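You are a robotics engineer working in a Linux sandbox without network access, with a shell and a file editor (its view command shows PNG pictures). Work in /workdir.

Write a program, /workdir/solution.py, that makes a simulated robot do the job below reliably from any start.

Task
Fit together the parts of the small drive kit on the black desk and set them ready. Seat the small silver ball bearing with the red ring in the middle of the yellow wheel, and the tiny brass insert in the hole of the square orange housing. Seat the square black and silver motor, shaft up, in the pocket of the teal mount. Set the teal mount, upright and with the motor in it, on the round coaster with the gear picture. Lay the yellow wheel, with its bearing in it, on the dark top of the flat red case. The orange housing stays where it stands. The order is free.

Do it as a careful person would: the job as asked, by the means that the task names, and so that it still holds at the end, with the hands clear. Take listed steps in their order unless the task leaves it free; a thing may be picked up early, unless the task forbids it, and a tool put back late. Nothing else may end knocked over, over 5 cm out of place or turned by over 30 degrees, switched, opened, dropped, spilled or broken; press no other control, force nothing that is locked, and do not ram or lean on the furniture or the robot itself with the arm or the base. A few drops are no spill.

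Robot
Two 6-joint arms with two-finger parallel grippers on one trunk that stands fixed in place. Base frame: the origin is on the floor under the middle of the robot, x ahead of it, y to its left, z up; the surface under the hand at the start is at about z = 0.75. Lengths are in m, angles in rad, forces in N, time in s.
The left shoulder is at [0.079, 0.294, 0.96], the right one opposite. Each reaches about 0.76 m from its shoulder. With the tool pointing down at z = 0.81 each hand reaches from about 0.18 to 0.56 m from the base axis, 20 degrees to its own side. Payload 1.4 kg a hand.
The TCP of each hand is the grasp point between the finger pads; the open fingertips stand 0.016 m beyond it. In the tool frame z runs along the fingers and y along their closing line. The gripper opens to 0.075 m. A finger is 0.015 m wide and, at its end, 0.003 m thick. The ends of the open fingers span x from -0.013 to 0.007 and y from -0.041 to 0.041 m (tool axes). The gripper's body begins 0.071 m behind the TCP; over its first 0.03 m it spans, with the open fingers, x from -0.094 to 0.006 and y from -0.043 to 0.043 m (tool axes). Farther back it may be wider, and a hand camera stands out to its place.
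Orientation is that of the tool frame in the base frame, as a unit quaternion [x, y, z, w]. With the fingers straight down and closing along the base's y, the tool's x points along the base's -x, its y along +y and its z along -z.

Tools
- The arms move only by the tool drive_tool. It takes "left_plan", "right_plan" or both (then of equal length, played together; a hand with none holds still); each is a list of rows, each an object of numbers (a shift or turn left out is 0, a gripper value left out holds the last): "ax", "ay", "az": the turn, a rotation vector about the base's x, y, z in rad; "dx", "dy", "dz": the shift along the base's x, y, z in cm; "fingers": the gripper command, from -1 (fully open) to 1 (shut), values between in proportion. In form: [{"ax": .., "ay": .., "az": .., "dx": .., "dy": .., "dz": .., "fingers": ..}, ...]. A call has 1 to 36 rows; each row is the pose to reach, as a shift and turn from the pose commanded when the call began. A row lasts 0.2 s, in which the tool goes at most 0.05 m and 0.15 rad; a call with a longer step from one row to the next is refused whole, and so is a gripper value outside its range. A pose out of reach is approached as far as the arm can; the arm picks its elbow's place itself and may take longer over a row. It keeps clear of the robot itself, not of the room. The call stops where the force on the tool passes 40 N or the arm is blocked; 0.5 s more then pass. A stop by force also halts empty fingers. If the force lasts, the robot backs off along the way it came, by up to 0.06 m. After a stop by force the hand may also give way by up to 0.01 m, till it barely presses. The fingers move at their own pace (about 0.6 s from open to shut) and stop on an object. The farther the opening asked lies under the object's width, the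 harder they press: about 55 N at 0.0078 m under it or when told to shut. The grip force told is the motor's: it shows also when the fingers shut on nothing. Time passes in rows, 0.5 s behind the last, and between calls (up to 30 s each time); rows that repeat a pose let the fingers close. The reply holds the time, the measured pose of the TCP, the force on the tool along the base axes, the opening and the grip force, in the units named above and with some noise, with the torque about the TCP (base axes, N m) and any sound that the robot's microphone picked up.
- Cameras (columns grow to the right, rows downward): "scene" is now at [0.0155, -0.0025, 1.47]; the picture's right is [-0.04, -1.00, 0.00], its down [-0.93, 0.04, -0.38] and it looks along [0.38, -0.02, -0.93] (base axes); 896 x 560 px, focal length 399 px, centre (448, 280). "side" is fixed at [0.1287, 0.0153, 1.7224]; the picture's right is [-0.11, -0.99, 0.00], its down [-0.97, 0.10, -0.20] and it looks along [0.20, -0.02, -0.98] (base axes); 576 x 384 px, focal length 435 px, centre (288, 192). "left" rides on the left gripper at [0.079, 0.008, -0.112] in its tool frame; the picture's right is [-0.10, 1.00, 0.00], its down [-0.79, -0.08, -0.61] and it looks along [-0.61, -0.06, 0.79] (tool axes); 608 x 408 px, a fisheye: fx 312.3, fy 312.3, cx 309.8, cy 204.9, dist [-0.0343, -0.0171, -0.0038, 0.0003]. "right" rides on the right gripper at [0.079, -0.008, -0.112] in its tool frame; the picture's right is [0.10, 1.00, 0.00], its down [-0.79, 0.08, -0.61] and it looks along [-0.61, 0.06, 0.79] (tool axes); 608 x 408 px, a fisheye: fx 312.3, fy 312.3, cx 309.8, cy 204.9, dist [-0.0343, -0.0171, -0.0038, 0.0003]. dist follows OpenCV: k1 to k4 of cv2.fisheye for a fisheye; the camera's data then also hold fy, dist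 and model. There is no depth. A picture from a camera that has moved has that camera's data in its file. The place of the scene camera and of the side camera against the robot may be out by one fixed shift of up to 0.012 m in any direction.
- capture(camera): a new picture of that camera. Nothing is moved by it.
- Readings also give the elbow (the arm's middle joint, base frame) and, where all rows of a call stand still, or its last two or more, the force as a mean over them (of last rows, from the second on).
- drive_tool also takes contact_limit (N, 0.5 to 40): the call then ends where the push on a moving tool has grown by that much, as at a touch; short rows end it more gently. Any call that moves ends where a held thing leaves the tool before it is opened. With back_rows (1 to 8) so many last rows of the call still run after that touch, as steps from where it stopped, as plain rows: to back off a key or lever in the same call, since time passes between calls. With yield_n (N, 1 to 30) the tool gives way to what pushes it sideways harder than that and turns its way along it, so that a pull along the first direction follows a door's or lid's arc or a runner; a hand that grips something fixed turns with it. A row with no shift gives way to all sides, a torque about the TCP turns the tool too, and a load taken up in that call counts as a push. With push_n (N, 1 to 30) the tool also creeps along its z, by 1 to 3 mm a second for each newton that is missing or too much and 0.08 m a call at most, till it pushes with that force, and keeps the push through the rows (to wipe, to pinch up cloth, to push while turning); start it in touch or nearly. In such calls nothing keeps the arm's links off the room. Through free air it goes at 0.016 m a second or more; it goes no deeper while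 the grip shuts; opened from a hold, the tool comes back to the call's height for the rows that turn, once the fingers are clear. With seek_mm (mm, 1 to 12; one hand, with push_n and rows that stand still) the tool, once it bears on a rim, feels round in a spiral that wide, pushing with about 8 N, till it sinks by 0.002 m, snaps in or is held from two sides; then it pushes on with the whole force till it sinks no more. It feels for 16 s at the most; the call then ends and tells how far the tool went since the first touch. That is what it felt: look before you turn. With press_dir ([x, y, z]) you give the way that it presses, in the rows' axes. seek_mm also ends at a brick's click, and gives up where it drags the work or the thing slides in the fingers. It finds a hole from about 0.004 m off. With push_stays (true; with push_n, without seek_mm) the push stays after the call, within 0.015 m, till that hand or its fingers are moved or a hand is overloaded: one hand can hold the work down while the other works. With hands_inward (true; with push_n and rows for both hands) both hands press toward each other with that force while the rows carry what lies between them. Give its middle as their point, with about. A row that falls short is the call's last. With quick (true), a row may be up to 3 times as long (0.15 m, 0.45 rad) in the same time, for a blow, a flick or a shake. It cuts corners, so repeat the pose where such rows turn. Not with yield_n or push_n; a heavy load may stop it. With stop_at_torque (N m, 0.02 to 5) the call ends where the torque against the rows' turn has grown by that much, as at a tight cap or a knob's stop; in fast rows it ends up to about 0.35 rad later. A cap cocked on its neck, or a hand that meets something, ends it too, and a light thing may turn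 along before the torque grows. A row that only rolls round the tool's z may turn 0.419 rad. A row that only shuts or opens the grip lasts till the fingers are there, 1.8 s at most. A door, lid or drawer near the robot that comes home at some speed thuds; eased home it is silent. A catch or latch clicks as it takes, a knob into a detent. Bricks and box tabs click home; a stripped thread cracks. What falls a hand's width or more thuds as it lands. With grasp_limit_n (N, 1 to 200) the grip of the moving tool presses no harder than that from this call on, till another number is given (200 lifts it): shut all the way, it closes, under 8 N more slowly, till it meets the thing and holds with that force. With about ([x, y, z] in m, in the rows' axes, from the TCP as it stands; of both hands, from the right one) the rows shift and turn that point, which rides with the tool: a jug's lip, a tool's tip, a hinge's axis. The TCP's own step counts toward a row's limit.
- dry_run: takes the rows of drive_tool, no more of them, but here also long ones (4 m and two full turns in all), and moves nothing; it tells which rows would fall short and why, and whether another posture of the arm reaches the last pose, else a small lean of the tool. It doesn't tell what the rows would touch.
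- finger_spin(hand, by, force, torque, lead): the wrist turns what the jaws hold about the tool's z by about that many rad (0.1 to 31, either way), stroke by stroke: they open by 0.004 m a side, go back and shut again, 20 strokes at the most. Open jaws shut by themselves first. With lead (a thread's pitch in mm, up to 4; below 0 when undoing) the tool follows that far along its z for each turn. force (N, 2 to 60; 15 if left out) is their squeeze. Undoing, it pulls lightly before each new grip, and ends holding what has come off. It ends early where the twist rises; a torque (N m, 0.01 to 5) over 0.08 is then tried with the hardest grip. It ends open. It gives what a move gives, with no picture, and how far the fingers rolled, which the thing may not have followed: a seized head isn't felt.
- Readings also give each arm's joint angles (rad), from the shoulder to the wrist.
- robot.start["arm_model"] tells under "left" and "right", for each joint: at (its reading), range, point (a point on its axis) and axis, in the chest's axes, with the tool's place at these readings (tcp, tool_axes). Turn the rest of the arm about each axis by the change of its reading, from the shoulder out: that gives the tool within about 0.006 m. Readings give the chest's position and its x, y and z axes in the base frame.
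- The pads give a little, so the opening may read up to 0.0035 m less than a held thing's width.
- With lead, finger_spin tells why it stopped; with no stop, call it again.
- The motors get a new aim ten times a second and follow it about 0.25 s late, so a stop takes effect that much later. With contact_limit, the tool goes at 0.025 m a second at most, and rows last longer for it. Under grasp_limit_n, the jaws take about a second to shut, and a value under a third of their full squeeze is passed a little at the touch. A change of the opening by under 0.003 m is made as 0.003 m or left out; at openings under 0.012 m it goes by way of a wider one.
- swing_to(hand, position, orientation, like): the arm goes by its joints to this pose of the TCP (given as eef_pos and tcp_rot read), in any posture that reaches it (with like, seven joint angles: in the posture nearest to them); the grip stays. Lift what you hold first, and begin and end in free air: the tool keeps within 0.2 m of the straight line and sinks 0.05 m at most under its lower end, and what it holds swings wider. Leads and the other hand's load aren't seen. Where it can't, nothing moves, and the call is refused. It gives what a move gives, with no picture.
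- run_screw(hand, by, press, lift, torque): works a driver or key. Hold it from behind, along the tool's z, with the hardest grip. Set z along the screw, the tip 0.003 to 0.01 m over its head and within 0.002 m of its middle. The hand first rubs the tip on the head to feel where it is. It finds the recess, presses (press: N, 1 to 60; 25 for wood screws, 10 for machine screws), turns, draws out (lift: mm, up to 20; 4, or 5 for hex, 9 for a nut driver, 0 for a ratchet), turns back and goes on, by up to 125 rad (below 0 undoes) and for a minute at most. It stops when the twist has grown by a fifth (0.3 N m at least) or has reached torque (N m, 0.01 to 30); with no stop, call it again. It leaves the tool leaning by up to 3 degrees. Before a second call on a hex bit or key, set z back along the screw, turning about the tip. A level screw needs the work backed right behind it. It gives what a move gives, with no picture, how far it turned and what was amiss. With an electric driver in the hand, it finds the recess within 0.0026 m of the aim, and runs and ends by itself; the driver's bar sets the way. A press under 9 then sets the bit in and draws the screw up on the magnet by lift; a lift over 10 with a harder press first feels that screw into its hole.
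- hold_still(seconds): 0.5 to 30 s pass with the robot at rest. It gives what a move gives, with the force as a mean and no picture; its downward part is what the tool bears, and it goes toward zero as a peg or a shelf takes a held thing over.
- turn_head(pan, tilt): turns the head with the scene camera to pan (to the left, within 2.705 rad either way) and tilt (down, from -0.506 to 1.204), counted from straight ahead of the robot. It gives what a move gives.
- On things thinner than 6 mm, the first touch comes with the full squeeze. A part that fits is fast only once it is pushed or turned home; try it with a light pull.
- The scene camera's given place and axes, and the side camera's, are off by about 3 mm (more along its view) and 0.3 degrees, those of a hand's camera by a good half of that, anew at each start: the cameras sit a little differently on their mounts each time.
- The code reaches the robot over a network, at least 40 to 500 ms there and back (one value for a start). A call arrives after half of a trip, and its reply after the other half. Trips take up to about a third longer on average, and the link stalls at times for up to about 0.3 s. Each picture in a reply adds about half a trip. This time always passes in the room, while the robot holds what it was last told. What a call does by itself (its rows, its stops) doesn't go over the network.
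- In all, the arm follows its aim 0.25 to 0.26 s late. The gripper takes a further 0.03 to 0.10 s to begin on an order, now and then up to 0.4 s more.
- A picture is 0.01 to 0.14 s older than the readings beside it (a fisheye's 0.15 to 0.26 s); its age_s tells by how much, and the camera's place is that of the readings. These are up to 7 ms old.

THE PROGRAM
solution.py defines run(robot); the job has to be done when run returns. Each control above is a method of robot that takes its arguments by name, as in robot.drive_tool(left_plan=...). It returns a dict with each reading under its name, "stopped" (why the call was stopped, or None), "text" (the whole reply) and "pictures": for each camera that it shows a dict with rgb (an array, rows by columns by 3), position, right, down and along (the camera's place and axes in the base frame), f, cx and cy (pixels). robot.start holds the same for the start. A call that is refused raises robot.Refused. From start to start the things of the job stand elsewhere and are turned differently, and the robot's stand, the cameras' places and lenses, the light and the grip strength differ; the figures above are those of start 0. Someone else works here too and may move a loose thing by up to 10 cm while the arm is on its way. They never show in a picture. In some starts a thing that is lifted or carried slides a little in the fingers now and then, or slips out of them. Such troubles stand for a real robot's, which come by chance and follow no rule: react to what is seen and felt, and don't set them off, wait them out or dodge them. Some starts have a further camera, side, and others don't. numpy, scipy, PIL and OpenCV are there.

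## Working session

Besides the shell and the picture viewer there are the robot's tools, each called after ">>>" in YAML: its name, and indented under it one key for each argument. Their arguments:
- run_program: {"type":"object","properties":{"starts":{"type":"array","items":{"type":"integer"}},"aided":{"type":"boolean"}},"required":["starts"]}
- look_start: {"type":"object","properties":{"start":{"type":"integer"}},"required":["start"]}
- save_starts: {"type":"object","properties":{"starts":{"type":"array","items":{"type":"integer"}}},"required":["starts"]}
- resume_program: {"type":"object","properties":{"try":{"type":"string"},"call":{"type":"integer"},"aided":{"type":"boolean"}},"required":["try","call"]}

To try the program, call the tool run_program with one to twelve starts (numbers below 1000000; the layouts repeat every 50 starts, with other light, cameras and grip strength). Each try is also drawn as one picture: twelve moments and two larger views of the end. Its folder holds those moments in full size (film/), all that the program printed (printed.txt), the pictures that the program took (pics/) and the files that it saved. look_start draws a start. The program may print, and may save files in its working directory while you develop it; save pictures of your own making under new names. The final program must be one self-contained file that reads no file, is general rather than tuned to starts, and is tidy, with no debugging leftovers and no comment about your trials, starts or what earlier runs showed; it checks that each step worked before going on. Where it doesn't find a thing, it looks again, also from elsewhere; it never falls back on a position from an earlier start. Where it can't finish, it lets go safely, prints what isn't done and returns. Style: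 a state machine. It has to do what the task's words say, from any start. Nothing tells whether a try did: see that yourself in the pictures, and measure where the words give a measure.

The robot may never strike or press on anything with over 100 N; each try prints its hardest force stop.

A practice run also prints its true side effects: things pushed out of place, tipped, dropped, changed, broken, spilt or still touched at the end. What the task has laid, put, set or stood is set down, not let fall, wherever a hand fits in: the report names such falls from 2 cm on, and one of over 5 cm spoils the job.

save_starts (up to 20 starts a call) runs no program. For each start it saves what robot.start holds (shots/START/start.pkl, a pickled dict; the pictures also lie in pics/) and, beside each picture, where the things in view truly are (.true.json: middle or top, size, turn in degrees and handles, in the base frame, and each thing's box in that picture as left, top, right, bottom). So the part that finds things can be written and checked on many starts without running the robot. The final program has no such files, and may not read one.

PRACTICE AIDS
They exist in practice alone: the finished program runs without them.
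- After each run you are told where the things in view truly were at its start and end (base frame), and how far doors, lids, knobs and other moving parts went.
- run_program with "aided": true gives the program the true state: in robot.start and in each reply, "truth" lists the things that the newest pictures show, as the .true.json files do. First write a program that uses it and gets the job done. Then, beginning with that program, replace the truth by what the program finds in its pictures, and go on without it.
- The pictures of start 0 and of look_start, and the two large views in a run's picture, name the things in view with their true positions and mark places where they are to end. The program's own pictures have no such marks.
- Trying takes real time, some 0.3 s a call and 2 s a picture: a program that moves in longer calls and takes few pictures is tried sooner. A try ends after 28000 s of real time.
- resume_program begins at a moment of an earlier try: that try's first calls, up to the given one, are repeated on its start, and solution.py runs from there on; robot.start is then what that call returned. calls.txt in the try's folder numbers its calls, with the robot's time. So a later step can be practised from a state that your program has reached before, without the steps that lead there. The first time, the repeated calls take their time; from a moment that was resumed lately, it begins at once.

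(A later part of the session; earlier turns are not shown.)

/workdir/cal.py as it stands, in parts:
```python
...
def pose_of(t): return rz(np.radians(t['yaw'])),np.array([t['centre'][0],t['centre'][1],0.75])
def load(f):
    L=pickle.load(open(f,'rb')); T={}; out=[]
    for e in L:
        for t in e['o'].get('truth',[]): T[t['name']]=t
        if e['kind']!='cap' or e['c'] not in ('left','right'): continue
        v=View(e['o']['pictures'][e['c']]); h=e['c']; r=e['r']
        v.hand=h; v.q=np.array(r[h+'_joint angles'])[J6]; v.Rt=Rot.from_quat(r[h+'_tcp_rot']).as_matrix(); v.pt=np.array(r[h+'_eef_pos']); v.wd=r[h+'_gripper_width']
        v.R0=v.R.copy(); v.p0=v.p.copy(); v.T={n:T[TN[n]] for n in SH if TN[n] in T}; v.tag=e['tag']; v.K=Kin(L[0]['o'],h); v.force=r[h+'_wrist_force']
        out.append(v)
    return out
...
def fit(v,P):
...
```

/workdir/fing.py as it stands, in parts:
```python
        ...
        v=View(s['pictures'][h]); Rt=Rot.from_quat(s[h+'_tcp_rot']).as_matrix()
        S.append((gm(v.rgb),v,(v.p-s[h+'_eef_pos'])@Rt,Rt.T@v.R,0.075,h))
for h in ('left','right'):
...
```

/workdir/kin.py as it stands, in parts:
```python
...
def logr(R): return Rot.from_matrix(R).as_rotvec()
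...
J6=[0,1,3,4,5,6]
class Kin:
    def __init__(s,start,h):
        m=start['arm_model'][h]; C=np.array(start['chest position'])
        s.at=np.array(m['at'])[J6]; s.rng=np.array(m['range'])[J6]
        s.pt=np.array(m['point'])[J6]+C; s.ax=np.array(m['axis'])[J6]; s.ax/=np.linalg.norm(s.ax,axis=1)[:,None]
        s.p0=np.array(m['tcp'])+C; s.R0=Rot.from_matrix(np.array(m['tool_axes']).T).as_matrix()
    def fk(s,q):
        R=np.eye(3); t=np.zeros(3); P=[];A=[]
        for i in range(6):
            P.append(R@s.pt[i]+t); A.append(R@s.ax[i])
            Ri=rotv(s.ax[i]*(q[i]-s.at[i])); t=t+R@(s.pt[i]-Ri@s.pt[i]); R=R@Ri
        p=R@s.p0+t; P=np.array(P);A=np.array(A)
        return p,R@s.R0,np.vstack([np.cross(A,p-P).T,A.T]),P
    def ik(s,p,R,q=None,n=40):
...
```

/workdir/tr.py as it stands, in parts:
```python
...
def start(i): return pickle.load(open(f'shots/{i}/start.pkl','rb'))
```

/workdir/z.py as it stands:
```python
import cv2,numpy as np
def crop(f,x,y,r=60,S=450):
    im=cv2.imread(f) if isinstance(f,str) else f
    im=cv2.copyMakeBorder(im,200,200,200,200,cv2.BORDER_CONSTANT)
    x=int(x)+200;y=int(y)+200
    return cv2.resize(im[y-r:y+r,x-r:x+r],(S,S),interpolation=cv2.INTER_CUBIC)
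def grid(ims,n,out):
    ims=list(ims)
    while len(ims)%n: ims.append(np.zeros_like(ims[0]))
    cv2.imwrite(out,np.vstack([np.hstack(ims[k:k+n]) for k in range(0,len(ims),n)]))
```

View /workdir/start0/pics/000_scene.png

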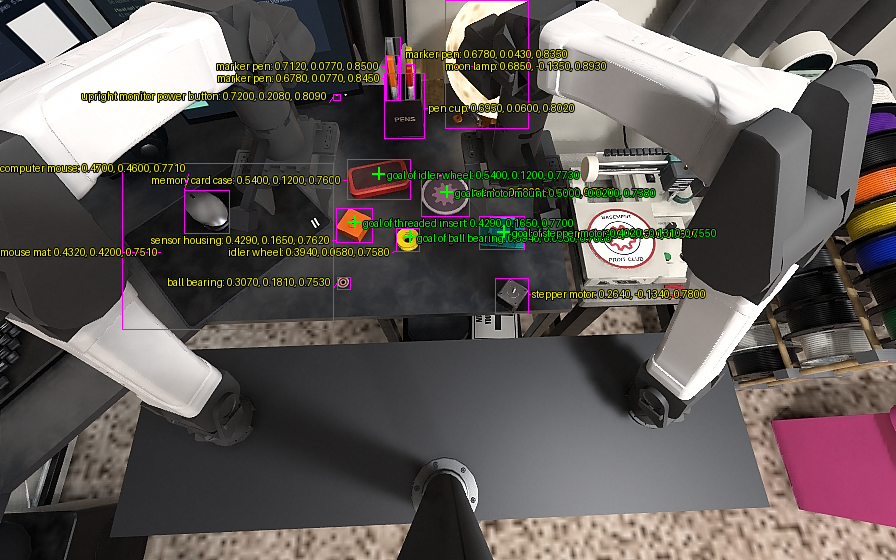

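```bash
cd /workdir && export OMP_NUM_THREADS=1 OPENBLAS_NUM_THREADS=1 && df -h . | tail -1 && du -sh runs shots && ls runs/006_start0 runs/006_start0/pics runs/006_start0/film && cat runs/006_start0/pics/*left.json | head -60 && cat > a6.py <<'E'
from cal import *
L=pickle.load(open('runs/006_start0/log.pkl','rb'))
K=Kin(L[0]['o'],'left')
D=[]
for e in L:
    if e['kind']=='go' and e['h']=='left' and e['p'][2]<.75:
        o=e['o']; q=np.array(o['left_joint angles'])[J6]; qc,_=K.ik(e['p'],e['R'],q)
        p,R,J,P=K.fk(q); tip=p+R[:,2]*.0155; Jt=J[:3]+np.cross(J[3:].T,tip-p).T
        D.append((q-qc,Jt,np.array(o['left_mean force'])))
for k4 in (10,15,20,25,30,40):
    Kq=np.array([80,80,80,k4,10,10.]); res=[];Fs=[]
    for dq,Jt,F in D:
        tau=Kq*dq; w=np.array([1/.35,1/.9,1/.6,1/.1,1/.05,1/.05]); f=np.linalg.lstsq(Jt.T*w[:,None],tau*w,rcond=None)[0]; res.append(tau-Jt.T@f); Fs.append(f-F)
    print(k4,np.mean(res,0),np.std(res,0),np.mean(Fs,0),np.std(Fs,0))
V=load('runs/006_start0/log.pkl')
for v in V:
    P={n:pose_of(t) for n,t in v.T.items()}
    ok=fit(v,P); Dd=v.R@v.R0.T; Rt=Dd@v.Rt; pt=v.p+Dd@(v.pt-v.p0)
    print(ok,(pt-v.pt)*1000,np.degrees(logr(Dd)),'tip z',[(pt+Rt@[x/1000,0,.0155])[2]*1000-750 for x in (-4,7)])
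E
timeout 100 python a6.py
```

```text
/dev/vda        252G  2.1G   80G   3% /
349M	runs
214M	shots
runs/006_start0:
calls.txt
film
film.png
log.pkl
pics
printed.txt
solution.py

runs/006_start0/film:
00_0s.png
01_5s.png
02_10s.png
03_16s.png
04_22s.png
05_28s.png
06_39s.png
07_45s.png
08_51s.png
09_57s.png
10_65s.png
11_65s.png

runs/006_start0/pics:
000_left.json
000_left.png
000_right.json
000_right.png
000_scene.json
000_scene.png
000_side.json
000_side.png
005_left.json
005_left.png
011_left.json
011_left.png
017_left.json
017_left.png
032_left.json
032_left.png
038_left.json
038_left.png
044_left.json
044_left.png
{"position": [0.2618, 0.2058, 1.0794], "right": [0.0989, 0.9951, 0.0031], "down": [0.7864, -0.0801, 0.6126], "along": [0.6098, -0.0582, -0.7903], "f": 312.3, "cx": 309.8, "cy": 204.9, "fy": 312.3, "dist": [-0.0343, -0.0171, -0.0038, 0.0003], "model": "fisheye", "age_s": 0.193}{"position": [0.2608, 0.135, 0.8913], "right": [0.4732, 0.881, -0.0031], "down": [0.6882, -0.3675, 0.6255], "along": [0.55, -0.2981, -0.7802], "f": 312.3, "cx": 309.8, "cy": 204.9, "fy": 312.3, "dist": [-0.0343, -0.0171, -0.0038, 0.0003], "model": "fisheye", "age_s": 0.204}{"position": [0.2608, 0.1355, 0.8791], "right": [0.4737, 0.8807, -0.0028], "down": [0.6892, -0.3689, 0.6236], "along": [0.5482, -0.2973, -0.7817], "f": 312.3, "cx": 309.8, "cy": 204.9, "fy": 312.3, "dist": [-0.0343, -0.0171, -0.0038, 0.0003], "model": "fisheye", "age_s": 0.187}{"position": [0.2615, 0.1347, 0.8781], "right": [0.4741, 0.8804, -0.0017], "down": [0.6921, -0.3715, 0.6189], "along": [0.5442, -0.2945, -0.7855], "f": 312.3, "cx": 309.8, "cy": 204.9, "fy": 312.3, "dist": [-0.0343, -0.0171, -0.0038, 0.0003], "model": "fisheye", "age_s": 0.192}{"position": [0.3752, 0.1075, 0.8605], "right": [0.5553, 0.8311,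 0.0281], "down": [0.4213, -0.3103, 0.8521], "along": [0.717, -0.4615, -0.5225], "f": 312.3, "cx": 309.8, "cy": 204.9, "fy": 312.3, "dist": [-0.0343, -0.0171, -0.0038, 0.0003], "model": "fisheye", "age_s": 0.208}{"position": [0.376, 0.1073, 0.8444], "right": [0.5558, 0.8309, 0.0283], "down": [0.4231, -0.312, 0.8507], "along": [0.7156, -0.4608, -0.525], "f": 312.3, "cx": 309.8, "cy": 204.9, "fy": 312.3, "dist": [-0.0343, -0.0171, -0.0038, 0.0003], "model": "fisheye", "age_s": 0.192}{"position": [0.3757, 0.1071, 0.8429], "right": [0.5556, 0.831, 0.0287], "down": [0.4233, -0.3123, 0.8505], "along": [0.7156, -0.4604, -0.5252], "f": 312.3, "cx": 309.8, "cy": 204.9, "fy": 312.3, "dist": [-0.0343, -0.0171, -0.0038, 0.0003], "model": "fisheye", "age_s": 0.209}10 [ 0.11 -0.51  0.35 -0.01  0.01  0.01] [0.46 0.72 0.55 0.02 0.03 0.06] [ 1.9  -0.73 -0.26] [3.3  1.82 1.26]
15 [ 0.12 -0.24  0.13 -0.    0.01  0.02] [0.46 0.73 0.56 0.02 0.03 0.06] [ 0.89 -0.03  1.15] [3.38 1.86 1.33]
20 [ 0.12  0.02 -0.09  0.01  0.01  0.03] [0.47 0.74 0.58 0.02 0.03 0.06] [-0.13  0.68  2.55] [3.47 1.92 1.56]
25 [ 0.13  0.28 -0.31  0.01  0.01  0.04] [0.47 0.76 0.6  0.02 0.03 0.07] [-1.15  1.39  3.95] [3.58 1.98 1.89]
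30 [ 0.13  0.54 -0.53  0.02  0.02  0.05] [0.48 0.78 0.62 0.02 0.04 0.07] [-2.16  2.09  5.35] [3.7  2.06 2.29]
40 [ 0.14  1.07 -0.97  0.04  0.02  0.06] [0.49 0.85 0.68 0.02 0.04 0.07] [-4.2   3.51  8.16] [3.98 2.24 3.16]
True [ 4.54 -0.05 -0.76] [ 1.99 -2.35 -2.58] tip z [np.float64(13.417604460492498), np.float64(12.997011765485468)]
True [ 4.3  -0.48 -0.52] [ 2.01 -2.3  -2.66] tip z [np.float64(1.153954241250517), np.float64(0.744342817849315)]
True [ 4.19 -0.17  0.93] [ 1.96 -2.34 -2.75] tip z [np.float64(1.3687385607105398), np.float64(1.037744664026036)]
True [ 1.37 -2.43  0.88] [ 2.27 -2.83 -2.03] tip z [np.float64(20.927510985546405), np.float64(16.812879103795126)]
True [ 1.45 -1.96  1.07] [ 2.3  -2.75 -2.01] tip z [np.float64(4.70237590884642), np.float64(0.6034377377147848)]
True [ 1.75 -1.82  2.59] [ 2.28 -2.82 -2.03] tip z [np.float64(4.632966692673335), np.float64(0.5264693699826921)]
```

```bash
cd /workdir && export OMP_NUM_THREADS=1 OPENBLAS_NUM_THREADS=1
python -c "
import cv2,numpy as np
a=[cv2.imread(f'runs/006_start0/film/{n}.png') for n in ('03_16s','07_45s')]
print(a[0].shape)
cv2.imwrite('v/a.png',np.hstack(a))
"
```

```text
(400, 640, 3)
```

View /workdir/v/a.png

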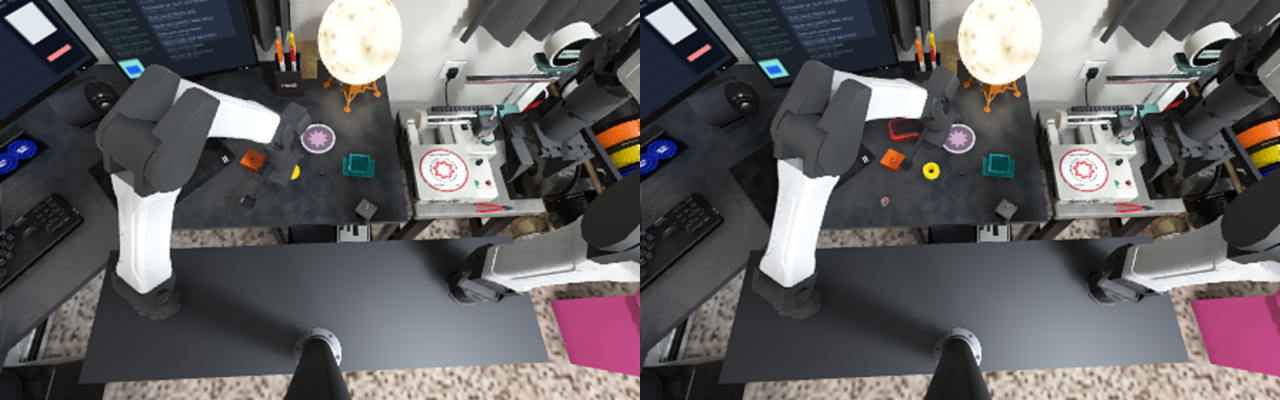

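```bash
cd /workdir && export OMP_NUM_THREADS=1 OPENBLAS_NUM_THREADS=1 && ls runs/005_start3/pics | grep -v json | tr '\n' ' ' && python -c "
import cv2,numpy as np,glob
from z import *
ims=[]
for s in (3,5,10,16,23,29):
    f=sorted(glob.glob(f'runs/005_start{s}/pics/*_scene.png'))[1]
    im=cv2.imread(f); ims.append(cv2.resize(im[130:400,270:650],None,fx=1.75,fy=1.75,interpolation=cv2.INTER_CUBIC))
grid(ims,3,'v/a.png')
a=cv2.imread('runs/006_start0/film/03_16s.png')
cv2.imwrite('v/b.png',np.hstack([crop(a,275,165,70,600),crop('start0/pics/000_side.png',288,140,140,600)]))
"
```

```text
000_left.png 000_right.png 000_scene.png 000_side.png 005_scene.png 006_side.png 009_left.png 012_left.png 014_left.png 018_left.png 020_left.png 022_left.png 026_left.png 028_left.png 031_left.png 034_left.png 037_left.png 039_left.png 043_left.png 045_left.png 047_left.png 054_right.png 056_right.png 058_right.png 061_right.png 063_right.png 067_right.png 069_right.png 071_right.png 074_right.png 076_right.png 080_right.png 082_right.png 084_right.png 087_right.png 089_right.png 
```

View /workdir/v/a.png

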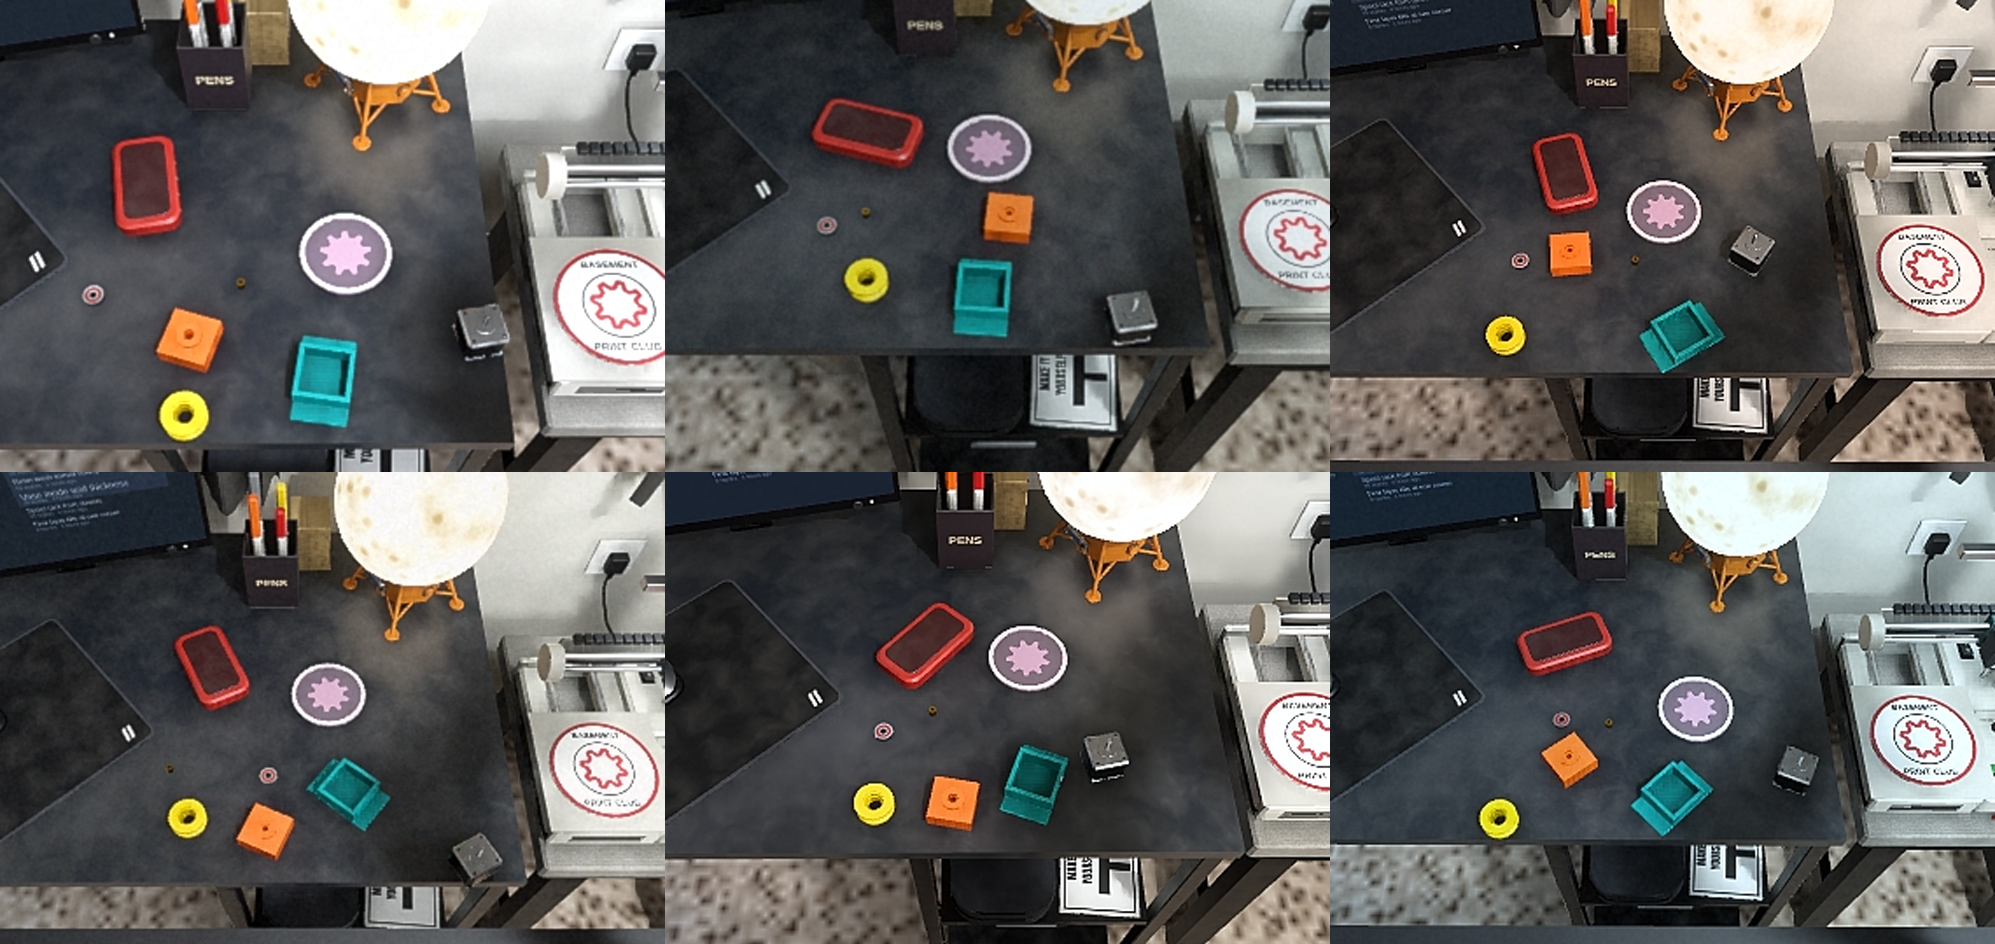

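View /workdir/v/b.png

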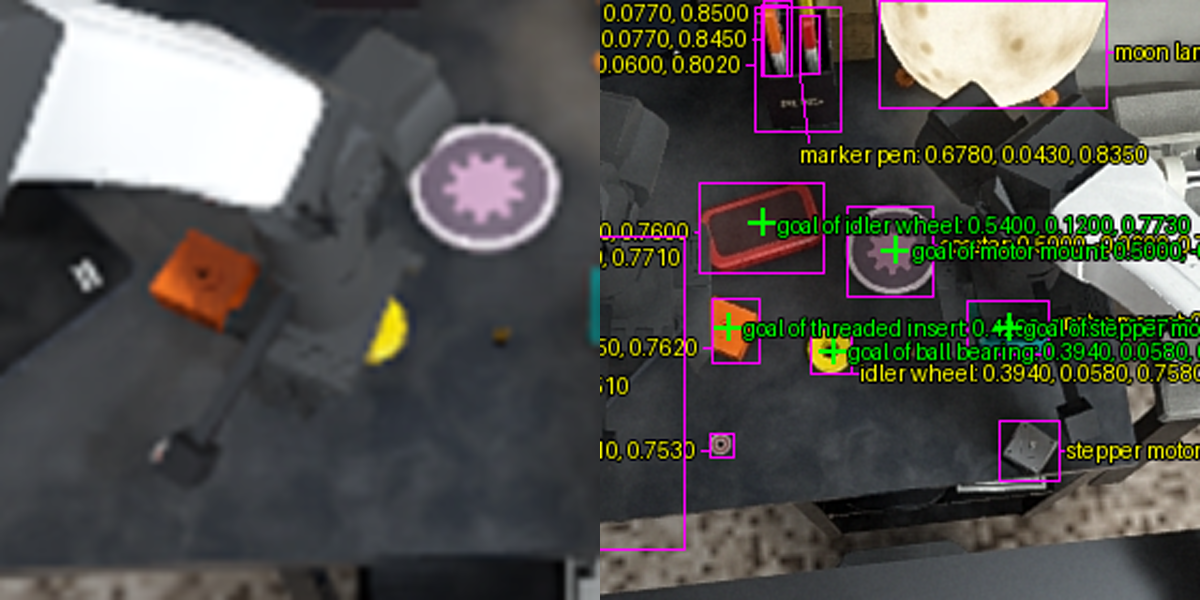

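```bash
cd /workdir && mkdir -p src && cat > src/a_geometry.py <<'E'
"""Fits the drive kit together and sets it ready.

The head camera finds the things. A Kalman filter matches edge models of them to every
picture and so learns where they are, where the hands truly are and how a part sits in the
fingers. A state machine (class Job) takes each part to its place and checks every step.
"""
import math
from collections import namedtuple

import cv2
import numpy as np
from scipy.ndimage import gaussian_filter1d
from scipy.spatial import ConvexHull
from scipy.spatial.transform import Rotation

MM = 0.001
DESK = 0.75
UP = np.array([0.0, 0.0, 1.0])
SIDES = ("left", "right")


# ------------------------------------------------------------------------------ geometry

def skew(v):
    return np.array([[0, -v[2], v[1]], [v[2], 0, -v[0]], [-v[1], v[0], 0]])


def turn(vector):
    return Rotation.from_rotvec(vector).as_matrix()


def turn_between(a, b):
    """The rotation vector that takes pose a to pose b, in base axes."""
    return Rotation.from_matrix(b[..., :3, :3] @ np.swapaxes(a[..., :3, :3], -1, -2)).as_rotvec()


def frame(rotation, place):
    """4x4 poses from rotations and places."""
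    rotation, place = np.asarray(rotation), np.asarray(place)
    pose = np.zeros(np.broadcast(rotation[..., 0, 0], place[..., 0]).shape + (4, 4))
    pose[..., :3, :3], pose[..., :3, 3], pose[..., 3, 3] = rotation, place, 1
    return pose


def upright(place, yaw=0.0):
    return frame(turn(np.multiply.outer(yaw, UP)), place)


def shifted(pose, shift):
    return frame(pose[..., :3, :3], pose[..., :3, 3] + shift)


def mapped(pose, points):
    return points @ np.swapaxes(pose[..., :3, :3], -1, -2) + pose[..., None, :3, 3]


def yaw_of(pose):
    """The turn about the vertical of a thing, or the heading of a hand."""
    return math.atan2(-pose[0, 1], pose[1, 1])


def wrapped(angle, period=2 * math.pi):
    return (angle + period / 2) % period - period / 2


def tool_axes(heading, tilt):
    """Fingers down, their tips swung forward by tilt about the level closing line."""
    return turn(np.multiply.outer(heading, UP)) @ turn([0, -tilt, 0]) @ np.diag([-1.0, 1.0, -1.0])


def between(a, b, count):
    """Poses on the straight way from a to b, with b as the last."""
    share = np.arange(1, count + 1)[:, None] / count
    return frame(turn(share * turn_between(a, b)) @ a[:3, :3], a[:3, 3] + share * (b - a)[:3, 3])


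def circle(radius, count=32, centre=(0, 0)):
    """An outline as points (mm) and outward normals."""
    angles = (np.arange(count) + 0.5) * 2 * math.pi / count
    normals = np.c_[np.cos(angles), np.sin(angles)]
    return normals * radius + centre, normals


def rectangle(half_x, half_y, count=8, corner=3):
    points, normals = [], []
    for out, half, nx, ny in ((half_x, half_y, 1, 0), (half_y, half_x, 0, 1),
                              (half_x, half_y, -1, 0), (half_y, half_x, 0, -1)):
        along = np.linspace(corner - half, half - corner, count)
        points.append(np.c_[nx * out - ny * along, ny * out + nx * along])
        normals.append(np.tile([float(nx), float(ny)], (count, 1)))
    return np.vstack(points), np.vstack(normals)


def joined(outlines):
    return tuple(np.vstack(column) for column in zip(*outlines))


def raised(outline, height):
    return np.c_[outline[0], np.full(len(outline[0]), height)] * MM


def solid(corners):
    """The planes (normal, offset) of the convex hull of the corners."""
    return np.unique(ConvexHull(corners).equations.round(7), axis=0) * [1, 1, 1, -1]


def prism(outline, bottom, top):
    return solid(np.vstack([raised(outline, bottom), raised(outline, top)]))


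def entry(planes, pose, eye, points, margin):
    """Where rays from the eye (0) through the points (1) enter a solid; inf if they miss."""
    origin = (eye - pose[:3, 3]) @ pose[:3, :3]
    rate = (points - eye) @ pose[:3, :3] @ planes[:, :3].T
    share = (planes[:, 3] + margin - planes[:, :3] @ origin) / np.where(np.abs(rate) < 1e-12, 1e-12, rate)
    first, last = np.where(rate < 0, share, 0).max(1), np.where(rate >= 0, share, 9).min(1)
    return np.where(first < last, first, np.inf)


E
cat > src/b_things.py <<'E'
# ---------------------------------------------------------------------------- the things

CHANNELS = {"yellow": (0.5, 0.5, -1), "orange": (1, 0, -1), "teal": (-1, 0.5, 0.5),
            "red": (1, -0.5, -0.5), "grey": (0.33, 0.34, 0.33), "warm": (0.7, 0.3, 0)}
FAR, ALL, NEAR = -1, 0, 1

# An edge is a level outline (mm). Its inside is brighter (sign 1) or darker (-1) in its
# channel. It shows on the side far from the camera, on the near side or all round.
# A mouth is not used once something sits in it.
Edge = namedtuple("Edge", "outline height channel sign side mouth", defaults=(False,))


class Shape:
    """A thing's model: convex solids, edges, its symmetry and a patch of known colour."""

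    def __init__(self, solids, edges, patch, colour, period=0.0):
        self.solids = [prism(*body) for body in solids]
        self.base = raised(solids[0][0], 0)
        self.radius = np.hypot(*self.base[:, :2].T).max()
        self.top = patch[1] * MM
        self.patch = raised(*patch)
        self.colour = np.array(colour) / np.linalg.norm(colour)
        self.period = period
        self.edges = edges
        self.points = np.vstack([raised(edge.outline, edge.height) for edge in edges])
        self.normals = np.pad(np.vstack([edge.outline[1] for edge in edges]), ((0, 0), (0, 1)))
        self.group = np.repeat(np.arange(len(edges)), [len(edge.outline[0]) for edge in edges])
        self.channel, self.sign, self.side, self.mouth = (
            np.array(column)[self.group] for column in list(zip(*edges))[2:])


def box(half_x, half_y):
    return rectangle(half_x, half_y, 7, 0)


SCREW_HOLES = joined([circle(1.3, 6, (x, y)) for x in (-15.5, 15.5) for y in (-15.5, 15.5)])

SHAPES = {
    "coaster": Shape(
        [(circle(50, 16), 0, 8)],
        [Edge(circle(49.9, 40), 8.2, "grey", 1, FAR), Edge(circle(44.4, 40), 7.8, "grey", -1, ALL)],
        (circle(47, 16), 8), (1, 0.97, 1)),
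    "case": Shape(
        [(box(62, 35), 0, 20)],
        [Edge(rectangle(62.9, 35.4, 8, 15), 16.3, "red", 1, FAR),
         Edge(rectangle(62.5, 34.9, 8, 15), 2.5, "red", 1, NEAR),
         Edge(rectangle(52.6, 26, 8, 12), 20.8, "red", -1, ALL)],
        (rectangle(57, 30, 4, 15), 19), (1, 0.25, 0.25), math.pi),
    "mount": Shape(
        [(box(45, 28), 0, 4), (box(28, 28), 4, 25)],
        [Edge(rectangle(27.85, 27.85), 24.7, "teal", 1, FAR),
         Edge(rectangle(44.8, 27.8, 12), 3.0, "teal", 1, FAR),
         Edge(rectangle(44.9, 28, 12), 1.6, "teal", 1, NEAR),
         Edge(rectangle(22.9, 22.9), 24.3, "teal", -1, ALL, True)],
        (rectangle(25.5, 25.5, 4), 25), (0.2, 1, 1), math.pi),
    "housing": Shape(
        [(box(25, 25), 0, 20), (circle(11, 16), 20, 23.5)],
        [Edge(rectangle(25.27, 25.27), 20, "orange", 1, FAR),
         Edge(rectangle(25.06, 25.06), -0.2, "orange", 1, NEAR),
         Edge(circle(5.68, 20), 23.4, "warm", -1, ALL, True)],
        (rectangle(18, 18, 4), 20), (1, 0.5, 0.17), math.pi / 2),
    "wheel": Shape(
        [(circle(22, 16), 0, 16)],
        [Edge(circle(22.1), 15.9, "yellow", 1, FAR), Edge(circle(21.7), 0, "yellow", 1, NEAR),
         Edge(circle(11.85, 24), 16, "warm", -1, ALL, True)],
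        (circle(17, 12), 16), (1, 0.92, 0.17)),
    "motor": Shape(
        [(box(21, 21), 0, 38), (circle(2.5, 8), 38, 60)],
        [Edge(rectangle(21.15, 21.15, 8, 5), 37.5, "grey", 1, FAR),
         Edge(rectangle(21, 21, 8, 5), 31, "grey", 1, NEAR),
         Edge(SCREW_HOLES, 38.3, "grey", -1, ALL)],
        (circle(14, 12), 38), (1, 1, 1), math.pi / 2),
    "bearing": Shape(
        [(circle(11, 16), 0, 7)],
        [Edge(circle(8.7, 24), 6.8, "red", 1, ALL), Edge(circle(5.45, 16), 6.8, "red", -1, ALL),
         Edge(circle(11, 24), 7.2, "grey", 1, FAR), Edge(circle(3.4, 12), 7, "grey", -1, ALL)],
        (circle(7.1, 12), 7), (1, 0.45, 0.45)),
    "insert": Shape(
        [(circle(4.4, 16), 0, 9)],
        [Edge(circle(4.65, 20), 8.65, "orange", 1, ALL), Edge(circle(1.55, 10), 8.65, "warm", -1, ALL)],
        (circle(3, 8), 9), (1, 0.75, 0.35)),
}

# How a part is gripped: its width, the height of the fingertips over its foot, its weight.
Grip = namedtuple("Grip", "width tips weight")
GRIPS = {"insert": Grip(9 * MM, 4 * MM, 0.0), "bearing": Grip(22 * MM, 3 * MM, 0.1),
         "motor": Grip(42 * MM, 23 * MM, 2.5), "wheel": Grip(44 * MM, 3 * MM, 0.3),
         "mount": Grip(56 * MM, 8 * MM, 0.4)}

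# Where a part goes: heights of the host's mouth and seat, and how far off it may come down.
Step = namedtuple("Step", "part host mouth seat play")
STEPS = (Step("insert", "housing", 23.5 * MM, 15.5 * MM, 0.4 * MM),
         Step("bearing", "wheel", 16 * MM, 9.5 * MM, 0.35 * MM),
         Step("motor", "mount", 25 * MM, 5 * MM, 0.6 * MM),
         Step("wheel", "case", 20.5 * MM, 20.5 * MM, 1.5 * MM),
         Step("mount", "coaster", 8 * MM, 8 * MM, 1.5 * MM))


# ------------------------------------------------------------------------------ the hand

OPEN = 75 * MM
TIP = np.array([1.5, 0, 16]) * MM
TIP_HALF = 5.5 * MM

# One finger in the tool frame (mm), y counted from its pad.
FINGER_OUTLINE = MM * np.array([
    (-7.4, 0, 12.2), (-11.4, 0, 8.2), (-16.2, 0, 2.2), (-21.7, 0, -5.8), (-27, 0, -13.8),
    (-31.9, 0, -21.8), (-37, 0, -29.8), (-43.6, 0, -37.8), (7.4, 1.4, 12.2), (7.4, 2.7, 8.2),
    (7.4, 3.8, 2.2), (7.4, 5.2, -5.8), (7.4, 6.8, -13.8), (7.4, 10, -21.8), (7.4, 13.3, -29.8),
    (7.4, 16.6, -37.8), (7.4, 20, -45.8), (3.4, 0, 14.5), (-0.6, 0, 14.8)])
FINGER_SKIN = MM * np.array([
    (x, y, z) for z, back, thick in ((16, -4, 3), (8, -11, 4), (0, -18, 5), (-10, -25, 6), (-22, -32, 10),
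                                     (-34, -41, 15), (-46, -50, 20), (-60, -60, 22))
    for x in np.linspace(back, 7.4, 2 + (7 - back) // 12) for y in (0, thick)])
FINGER_SOLIDS = [solid(FINGER_SKIN * [1, sign, 1]) for sign in (1, -1)]
PALM_SOLID = solid(MM * np.array([(x, y, z) for x in (-94, 8) for y in (-50, 50) for z in (-62, -140)]))

# Balls (x, y, z, radius) that cover the gripper's body, the wrist and the camera on its stalk.
HAND_BALLS = MM * np.array(
    [(x, y, -86, 16) for x in (-80, -56, -32, -8) for y in (-36, -12, 12, 36)]
    + [(-44, 0, -130, 48), (-44, 0, -186, 48), (85, 0, -120, 28), (55, 0, -120, 14), (28, 0, -120, 14)])


def both_fingers(points, opening):
    one = points + [0, opening / 2, 0]
    return np.vstack([one, one * [1, -1, 1]])


E
cat > src/c_view.py <<'E'
# ------------------------------------------------------------------------------ pictures

Outline = namedtuple("Outline", "index points pixels normals share")


class View:
    """One picture with its lens. pose is the best guess of the camera's true pose."""

    BORDER = 130

    def __init__(self, camera, picture):
        self.camera = camera
        self.rgb = picture["rgb"].astype(np.float32)
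        self.size = np.array(self.rgb.shape[1::-1])
        axes = Rotation.from_matrix(np.array([picture[key] for key in ("right", "down", "along")]).T)
        self.told = self.pose = frame(axes.as_matrix(), picture["position"])
        self.focal = np.array([picture["f"], picture.get("fy", picture["f"])])
        self.centre = np.array([picture["cx"], picture["cy"]]) - 0.5
        self.fisheye = np.r_[1, picture["dist"]][::-1] if picture.get("model") == "fisheye" else None
        self.blocks = []
        self.cache = {}

    @property
    def eye(self):
        return self.pose[:3, 3]

    def image(self, points):
        """Pixels of points given in the camera's frame."""
        if self.fisheye is None:
            return points[..., :2] / np.maximum(points[..., 2:], 1e-3) * self.focal + self.centre
        off = np.hypot(points[..., 0], points[..., 1]) + 1e-12
        angle = np.minimum(np.arctan2(off, points[..., 2]), 1.35)
        bent = angle * np.polyval(self.fisheye, angle ** 2)
        return points[..., :2] * (bent / off)[..., None] * self.focal + self.centre

    def project(self, points):
        return self.image((points - self.eye) @ self.pose[:3, :3])

    def inside(self, pixels):
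        ok = ((pixels > 3) & (pixels < self.size - 4)).all(-1)
        return ok if self.fisheye is None else ok & (np.linalg.norm(pixels - self.centre, axis=-1) < 292)

    def jacobian(self, points):
        """Pixels per metre that the points move: (points, 2, 3)."""
        return np.moveaxis(self.project(points + 1e-5 * np.eye(3)[:, None]) - self.project(points), 0, 2) / 1e-5

    def scale(self, point):
        return self.focal[0] / np.linalg.norm(point - self.eye)

    @staticmethod
    def sample(image, pixels, mode=cv2.INTER_LINEAR):
        pixels = pixels.astype(np.float32)
        return cv2.remap(image, pixels[..., 0], pixels[..., 1], mode, borderMode=cv2.BORDER_REPLICATE)

    def channel(self, name):
        if name not in self.cache:
            self.cache[name] = self.rgb @ np.float32(CHANNELS[name])
        return self.cache[name]

    def directions(self, name, blur):
        """The channel's gradient, squashed to about unit length on a clear edge."""
        if (name, blur) not in self.cache:
            smooth = cv2.GaussianBlur(self.channel(name), (0, 0), blur)
            slope = np.dstack([cv2.Sobel(smooth, -1, 1, 0), cv2.Sobel(smooth, -1, 0, 1)]) / 8
            slope /= np.linalg.norm(slope, axis=2, keepdims=True) + 2.7 / blur
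            self.cache[name, blur] = np.pad(slope, ((self.BORDER,) * 2, (self.BORDER,) * 2, (0, 0)))
        return self.cache[name, blur]

    def outline(self, shape, pose, others=(), filled=False):
        """The edge points of a thing at this pose that the picture should show."""
        points, normals = mapped(pose, shape.points), shape.normals @ pose[:3, :3].T
        sight = self.eye - points
        sight /= np.linalg.norm(sight, axis=1, keepdims=True)
        rim = shape.side != ALL
        ok = ~rim | ((normals * sight).sum(1) * shape.side > 0.03 * (shape.side == NEAR))
        ok &= ~(shape.mouth & filled) & (sight @ pose[:3, 2] > 0.2)
        beside = points + 2 * MM * np.where(rim[:, None], normals, 2 * sight)
        for planes in shape.solids:
            hit = entry(planes, pose, self.eye, beside, -0.3 * MM)
            ok &= np.where(rim, np.isinf(hit), hit > 1)
        unhidden = max(1, ok.sum())
        pixels = self.project(points)
        ok &= self.inside(pixels)
        for planes, where in list(others) + self.blocks:
            if ok.any():
                ok[ok] = entry(planes, where, self.eye, points[ok], 0.7 * MM) > 1
        points, normals, pixels = points[ok], normals[ok], pixels[ok]
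        along = self.project(points + np.cross(pose[:3, 2], normals) * 1e-4) - pixels
        across = along[:, ::-1] * [-1, 1] / (np.linalg.norm(along, axis=1, keepdims=True) + 1e-12)
        across *= np.sign(((self.project(points + normals * 1e-4) - pixels) * across).sum(1))[:, None]
        return Outline(np.flatnonzero(ok), points, pixels, across, ok.sum() / unhidden)

    def slide(self, shape, outline, reach, blur=0.9):
        """The best score (0 to 1) of the outline when slid by up to reach pixels, and that shift."""
        reach = int(min(reach, self.BORDER))
        score = np.zeros((2 * reach + 1, 2 * reach + 1), np.float32)
        corners = np.rint(outline.pixels).astype(int) + self.BORDER - reach
        wanted = (-outline.normals * shape.sign[outline.index, None]).astype(np.float32)
        for (u, v), direction, name in zip(corners, wanted, shape.channel[outline.index]):
            score += self.directions(name, blur)[v:v + 2 * reach + 1, u:u + 2 * reach + 1] @ direction
        _, best, _, place = cv2.minMaxLoc(score)
        return best / len(wanted), np.array(place) - reach

    def edges(self, shape, outline, reach):
        """How far along its normal each point's edge lies (pixels), and how strong it is."""
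        steps = np.arange(-reach - 2.5, reach + 2.51, 0.25)
        lines = outline.pixels[:, None] + outline.normals[:, None] * steps[:, None]
        along = outline.normals[:, None, ::-1] * [-1, 1]
        profile = np.zeros(lines.shape[:2], np.float32)
        channels = shape.channel[outline.index]
        for name in set(channels):
            own = channels == name
            for aside in (-0.7, 0, 0.7):
                profile[own] += self.sample(self.channel(name), lines[own] + aside * along[own], cv2.INTER_CUBIC) / 3
        fall = -4 * gaussian_filter1d(profile, 2.6, order=1, mode="nearest") * shape.sign[outline.index, None]
        middle, steps = fall[:, 1:-1], steps[1:-1]
        peak = (middle > fall[:, :-2]) & (middle >= fall[:, 2:]) & (np.abs(steps) <= reach) & (middle > 2.5)
        merit = peak * np.sqrt(np.abs(middle)) / (1 + (steps / (0.6 * reach)) ** 2)
        best, found = merit.argmax(1), merit.max(1) > 0
        before, top, after = (fall[np.arange(len(best)), best + k] for k in range(3))
        offset = steps[best] + 0.125 * (before - after) / np.minimum(before - 2 * top + after, -1e-6)
        return offset * found, top * found

    def tint(self, shape, pose):
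        """How well the colour of the thing's patch agrees with the picture (0 to 1)."""
        colours = self.sample(self.rgb, self.project(mapped(pose, shape.patch))[None])[0] + 1
        angles = np.arccos(np.minimum(colours @ shape.colour / np.linalg.norm(colours, axis=1), 1))
        return 1 / (1 + (np.quantile(angles, 0.4) / 0.3) ** 4)

    def blobs(self, shape, centre, reach, height, others):
        """Places on a level within reach of centre where a spot of the thing's size stands out."""
        pitch = min(2 * MM, shape.radius / 4)
        steps = np.arange(-reach, reach, pitch)
        grid = np.dstack(np.meshgrid(centre[0] + steps, centre[1] + steps) + [np.full((len(steps),) * 2, height)])
        pixels = self.project(grid + UP * shape.top)
        above = self.sample(self.channel(shape.edges[0].channel), pixels)
        width = 0.6 * shape.radius / pitch
        spot = cv2.GaussianBlur(above, (0, 0), width) - cv2.GaussianBlur(above, (0, 0), 2 * width)
        peaks = (spot == cv2.dilate(spot, np.ones((7, 7)))) & (spot > 1) & self.inside(pixels)
        places = grid[peaks][np.argsort(-spot[peaks])]
        for planes, where in others + self.blocks:
            places = places[entry(planes, where, self.eye, places + UP * shape.top, 2 * MM) > 1]
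        return places

    def contrast(self):
        smooth = cv2.GaussianBlur(np.log(self.rgb + 10), (0, 0), 0.8)
        slope = np.sqrt((cv2.Sobel(smooth, -1, 1, 0) ** 2 + cv2.Sobel(smooth, -1, 0, 1) ** 2).mean(2))
        return slope / (slope + 0.5)


E
cat > src/d_arm.py <<'E'
# ------------------------------------------------------------------------------ the arms

class Stopped(Exception):
    """A move ended early."""


class Arm:
    """Kinematics and motion of one arm. Joint values are those that the motors read."""

    JOINTS = [0, 1, 3, 4, 5, 6]
    STIFFNESS = np.array([80, 80, 80, 15, 10, 10.0])
    FRICTION = np.array([3.5, 11, 8, 4, 4, 5]) * 1e-3
    LEAST_STEP = np.array([4, 2, 2.5, 0.8, 0.8, 4]) * 1e-3
    STRAIGHT_ELBOW = 0.3

    def __init__(self, robot, side):
        self.robot, self.side = robot, side
        model, chest = robot.start["arm_model"][side], np.array(robot.start["chest position"])
        self.q = self.rest = np.array(model["at"])[self.JOINTS]
        self.low, self.high = np.array(model["range"])[self.JOINTS].T + [[0.01], [-0.01]]
        self.low[2] = max(self.low[2], self.STRAIGHT_ELBOW)
        self.pivots = np.array(model["point"])[self.JOINTS] + chest
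        self.axes = np.array(model["axis"])[self.JOINTS]
        self.axes /= np.linalg.norm(self.axes, axis=1, keepdims=True)
        self.twists = [np.block([[skew(axis), np.cross(pivot, axis)[:, None]], [np.zeros((1, 4))]])
                       for axis, pivot in zip(self.axes, self.pivots)]
        self.home = frame(Rotation.from_matrix(np.array(model["tool_axes"]).T).as_matrix(), model["tcp"] + chest)
        self.aim = self.home
        self.planned = self.q
        self.lead = np.array([-self.FRICTION, self.FRICTION])
        self.rising = np.ones(6, int)
        self.load = 0.0
        self.opening = robot.start[side + "_gripper_width"]
        self.mount = np.linalg.inv(self.home) @ View(side, robot.start["pictures"][side]).told
        self.finger_shift = np.zeros(3)
        self.finger_views = []

    def forward(self, q):
        """Tool poses, Jacobians and joint places for one or many postures."""
        pose = np.broadcast_to(np.eye(4), q.shape[:-1] + (4, 4))
        pivots, axes = [], []
        for k, twist in enumerate(self.twists):
            pivots.append(pose[..., :3, :3] @ self.pivots[k] + pose[..., :3, 3])
            axes.append(pose[..., :3, :3] @ self.axes[k])
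            angle = (q[..., k] - self.rest[k])[..., None, None]
            pose = pose @ (np.eye(4) + np.sin(angle) * twist + (1 - np.cos(angle)) * (twist @ twist))
        pose, pivots, axes = pose @ self.home, np.stack(pivots, -2), np.stack(axes, -2)
        jacobian = np.concatenate([np.cross(axes, pose[..., None, :3, 3] - pivots), axes], -1)
        return pose, np.swapaxes(jacobian, -1, -2), pivots

    def inverse(self, goals, offset=0.0, start=None):
        """The joint values whose sum with offset comes nearest to the goals, and the misses."""
        q = np.broadcast_to(self.rest if start is None else start, goals.shape[:-2] + (6,))
        weight = np.array([1, 1, 1, 0.15, 0.15, 0.15])
        free = np.ones(q.shape)
        for _ in range(40):
            pose, jacobian, _ = self.forward(q + offset)
            error = np.concatenate([(goals - pose)[..., :3, 3], turn_between(pose, goals)], -1) * weight
            miss = np.linalg.norm(error, axis=-1)
            jacobian = jacobian * weight[:, None]
            pull = np.einsum("...ij,...i->...j", jacobian, error)
            free = ~(((q <= self.low) & (pull < 0)) | ((q >= self.high) & (pull > 0)))
            jacobian = jacobian * free[..., None, :]
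            normal = np.swapaxes(jacobian, -1, -2) @ jacobian + np.eye(6) * (1e-6 + 0.05 * miss ** 2)[..., None, None]
            step = np.linalg.solve(normal, (pull * free)[..., None])[..., 0]
            longest = np.abs(step).max(-1, keepdims=True)
            if longest.max() < 1e-6:
                break
            q = np.clip(q + step * 0.4 / np.maximum(longest, 0.4), self.low, self.high)
        return q, miss

    def read(self, reply):
        """Takes the joint values from a reply, sharpened by the finer reading of the TCP."""
        q = np.array(reply[self.side + "_joint angles"])[self.JOINTS]
        pose, jacobian, _ = self.forward(q)
        self.q = q + np.linalg.pinv(jacobian[:3]) @ (reply[self.side + "_eef_pos"] - pose[:3, 3])
        self.opening = reply[self.side + "_gripper_width"]

    def sag(self, q, force):
        """How far the joints give under a downward force at the fingertips."""
        pose, jacobian, _ = self.forward(q)
        rise = jacobian[2] + np.cross(jacobian[3:].T, pose[:3, :3] @ TIP)[:, 2]
        return -force * rise / self.STIFFNESS

    def send(self, aims, opening=None):
        """Drives through commanded poses, in as many rows as the limits of a row need."""
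        poses = [self.aim]
        for aim in aims:
            length = max(np.linalg.norm((aim - poses[-1])[:3, 3]) / 0.045,
                         np.linalg.norm(turn_between(poses[-1], aim)) / 0.13)
            poses.extend(between(poses[-1], aim, max(1, math.ceil(length))))
        grip = {} if opening is None else {"fingers": float(np.clip(1 - 2 * opening / OPEN, -1, 1))}
        for first in range(1, len(poses), 36):
            rows = [dict(zip(("dx", "dy", "dz", "ax", "ay", "az"),
                             np.r_[100 * (pose - self.aim)[:3, 3], turn_between(self.aim, pose)].tolist()), **grip)
                    for pose in poses[first:first + 36]]
            reply = self.robot.drive_tool(**{self.side + "_plan": rows})
            self.read(reply)
            if reply["stopped"]:
                self.aim, self.planned = self.forward(self.q)[0], self.q
                raise Stopped(reply["stopped"])
            self.aim = poses[first + len(rows) - 1]

    def follow(self, path, opening=None, push=0.0, free=True):
        """Moves through postures. Each joint is commanded ahead by its friction and its sag.

        In free air the lead is corrected by where the joints come to rest. push (one value or
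        one for each posture) is a downward force that the fingertips are to exert.
        """
        joints, commands = np.arange(6), []
        last, moved = (self.q if free else self.planned), np.zeros(6, bool)
        for q, force in zip(path, np.broadcast_to(push, len(path))):
            moving = np.abs(q - last) > 3e-4
            self.rising = np.where(moving, q > last, self.rising)
            self.planned = np.where(moving, q, self.planned)
            last, moved = np.where(moving, q, last), moved | moving
            commands.append(self.planned + self.lead[self.rising, joints] - self.sag(q, self.load - force))
        commands = np.clip(commands + commands[-1:], self.low, self.high)
        self.send(self.forward(commands)[0], opening)
        if free:
            short = (self.planned - self.q) * moved
            self.lead[self.rising, joints] += 0.8 * short
            self.lead[1 - self.rising, joints] += 0.45 * short
            half = np.clip((self.lead[1] - self.lead[0]) / 2, 0.5 * self.FRICTION, 1.6 * self.FRICTION)
            self.lead[1 - self.rising, joints] = self.lead[self.rising, joints] + 2 * half * (1 - 2 * self.rising)

    def trim(self, goal):
        """A posture near the goal that leaves out joint steps too small to be made cleanly."""
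        pose, jacobian, _ = self.forward(self.q)
        jacobian = jacobian.copy()
        jacobian[:3] += np.cross(jacobian[3:].T, pose[:3, :3] @ TIP).T
        jacobian *= np.array([1, 1, 0.5, 0.03, 0.03, 0.03])[:, None]
        wanted, step, used = jacobian @ (goal - self.q), goal - self.q, np.ones(6, bool)
        while used.any():
            size = np.where(used, np.abs(step) / self.LEAST_STEP, np.inf)
            if size.min() >= 1:
                break
            used[size.argmin()] = False
            step = np.linalg.pinv(jacobian * used) @ wanted
        return self.q + step * used

    def grip(self, opening):
        self.send([self.aim] * 2, opening)

    def find_fingers(self, view):
        """Measures where the fingers truly are against the camera, from their outline."""
        if len(self.finger_views) >= 8:
            return
        self.finger_views.append((view.contrast(), both_fingers(FINGER_OUTLINE, self.opening)))
        to_camera, shift = np.linalg.inv(self.mount), np.zeros(3)
        for pitch, count in ((1 * MM, 8), (0.4 * MM, 3), (0.1 * MM, 4)):
            steps = np.arange(-count, count + 1) * pitch
            trials = shift + np.stack(np.meshgrid(steps, steps, steps), -1).reshape(-1, 3)
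            score = sum(view.sample(contrast, view.image(mapped(to_camera, outline + trials[:, None]))).sum(1)
                        for contrast, outline in self.finger_views)
            shift = trials[score.argmax()]
        self.finger_shift = shift


E
```

```text
(no output)
```

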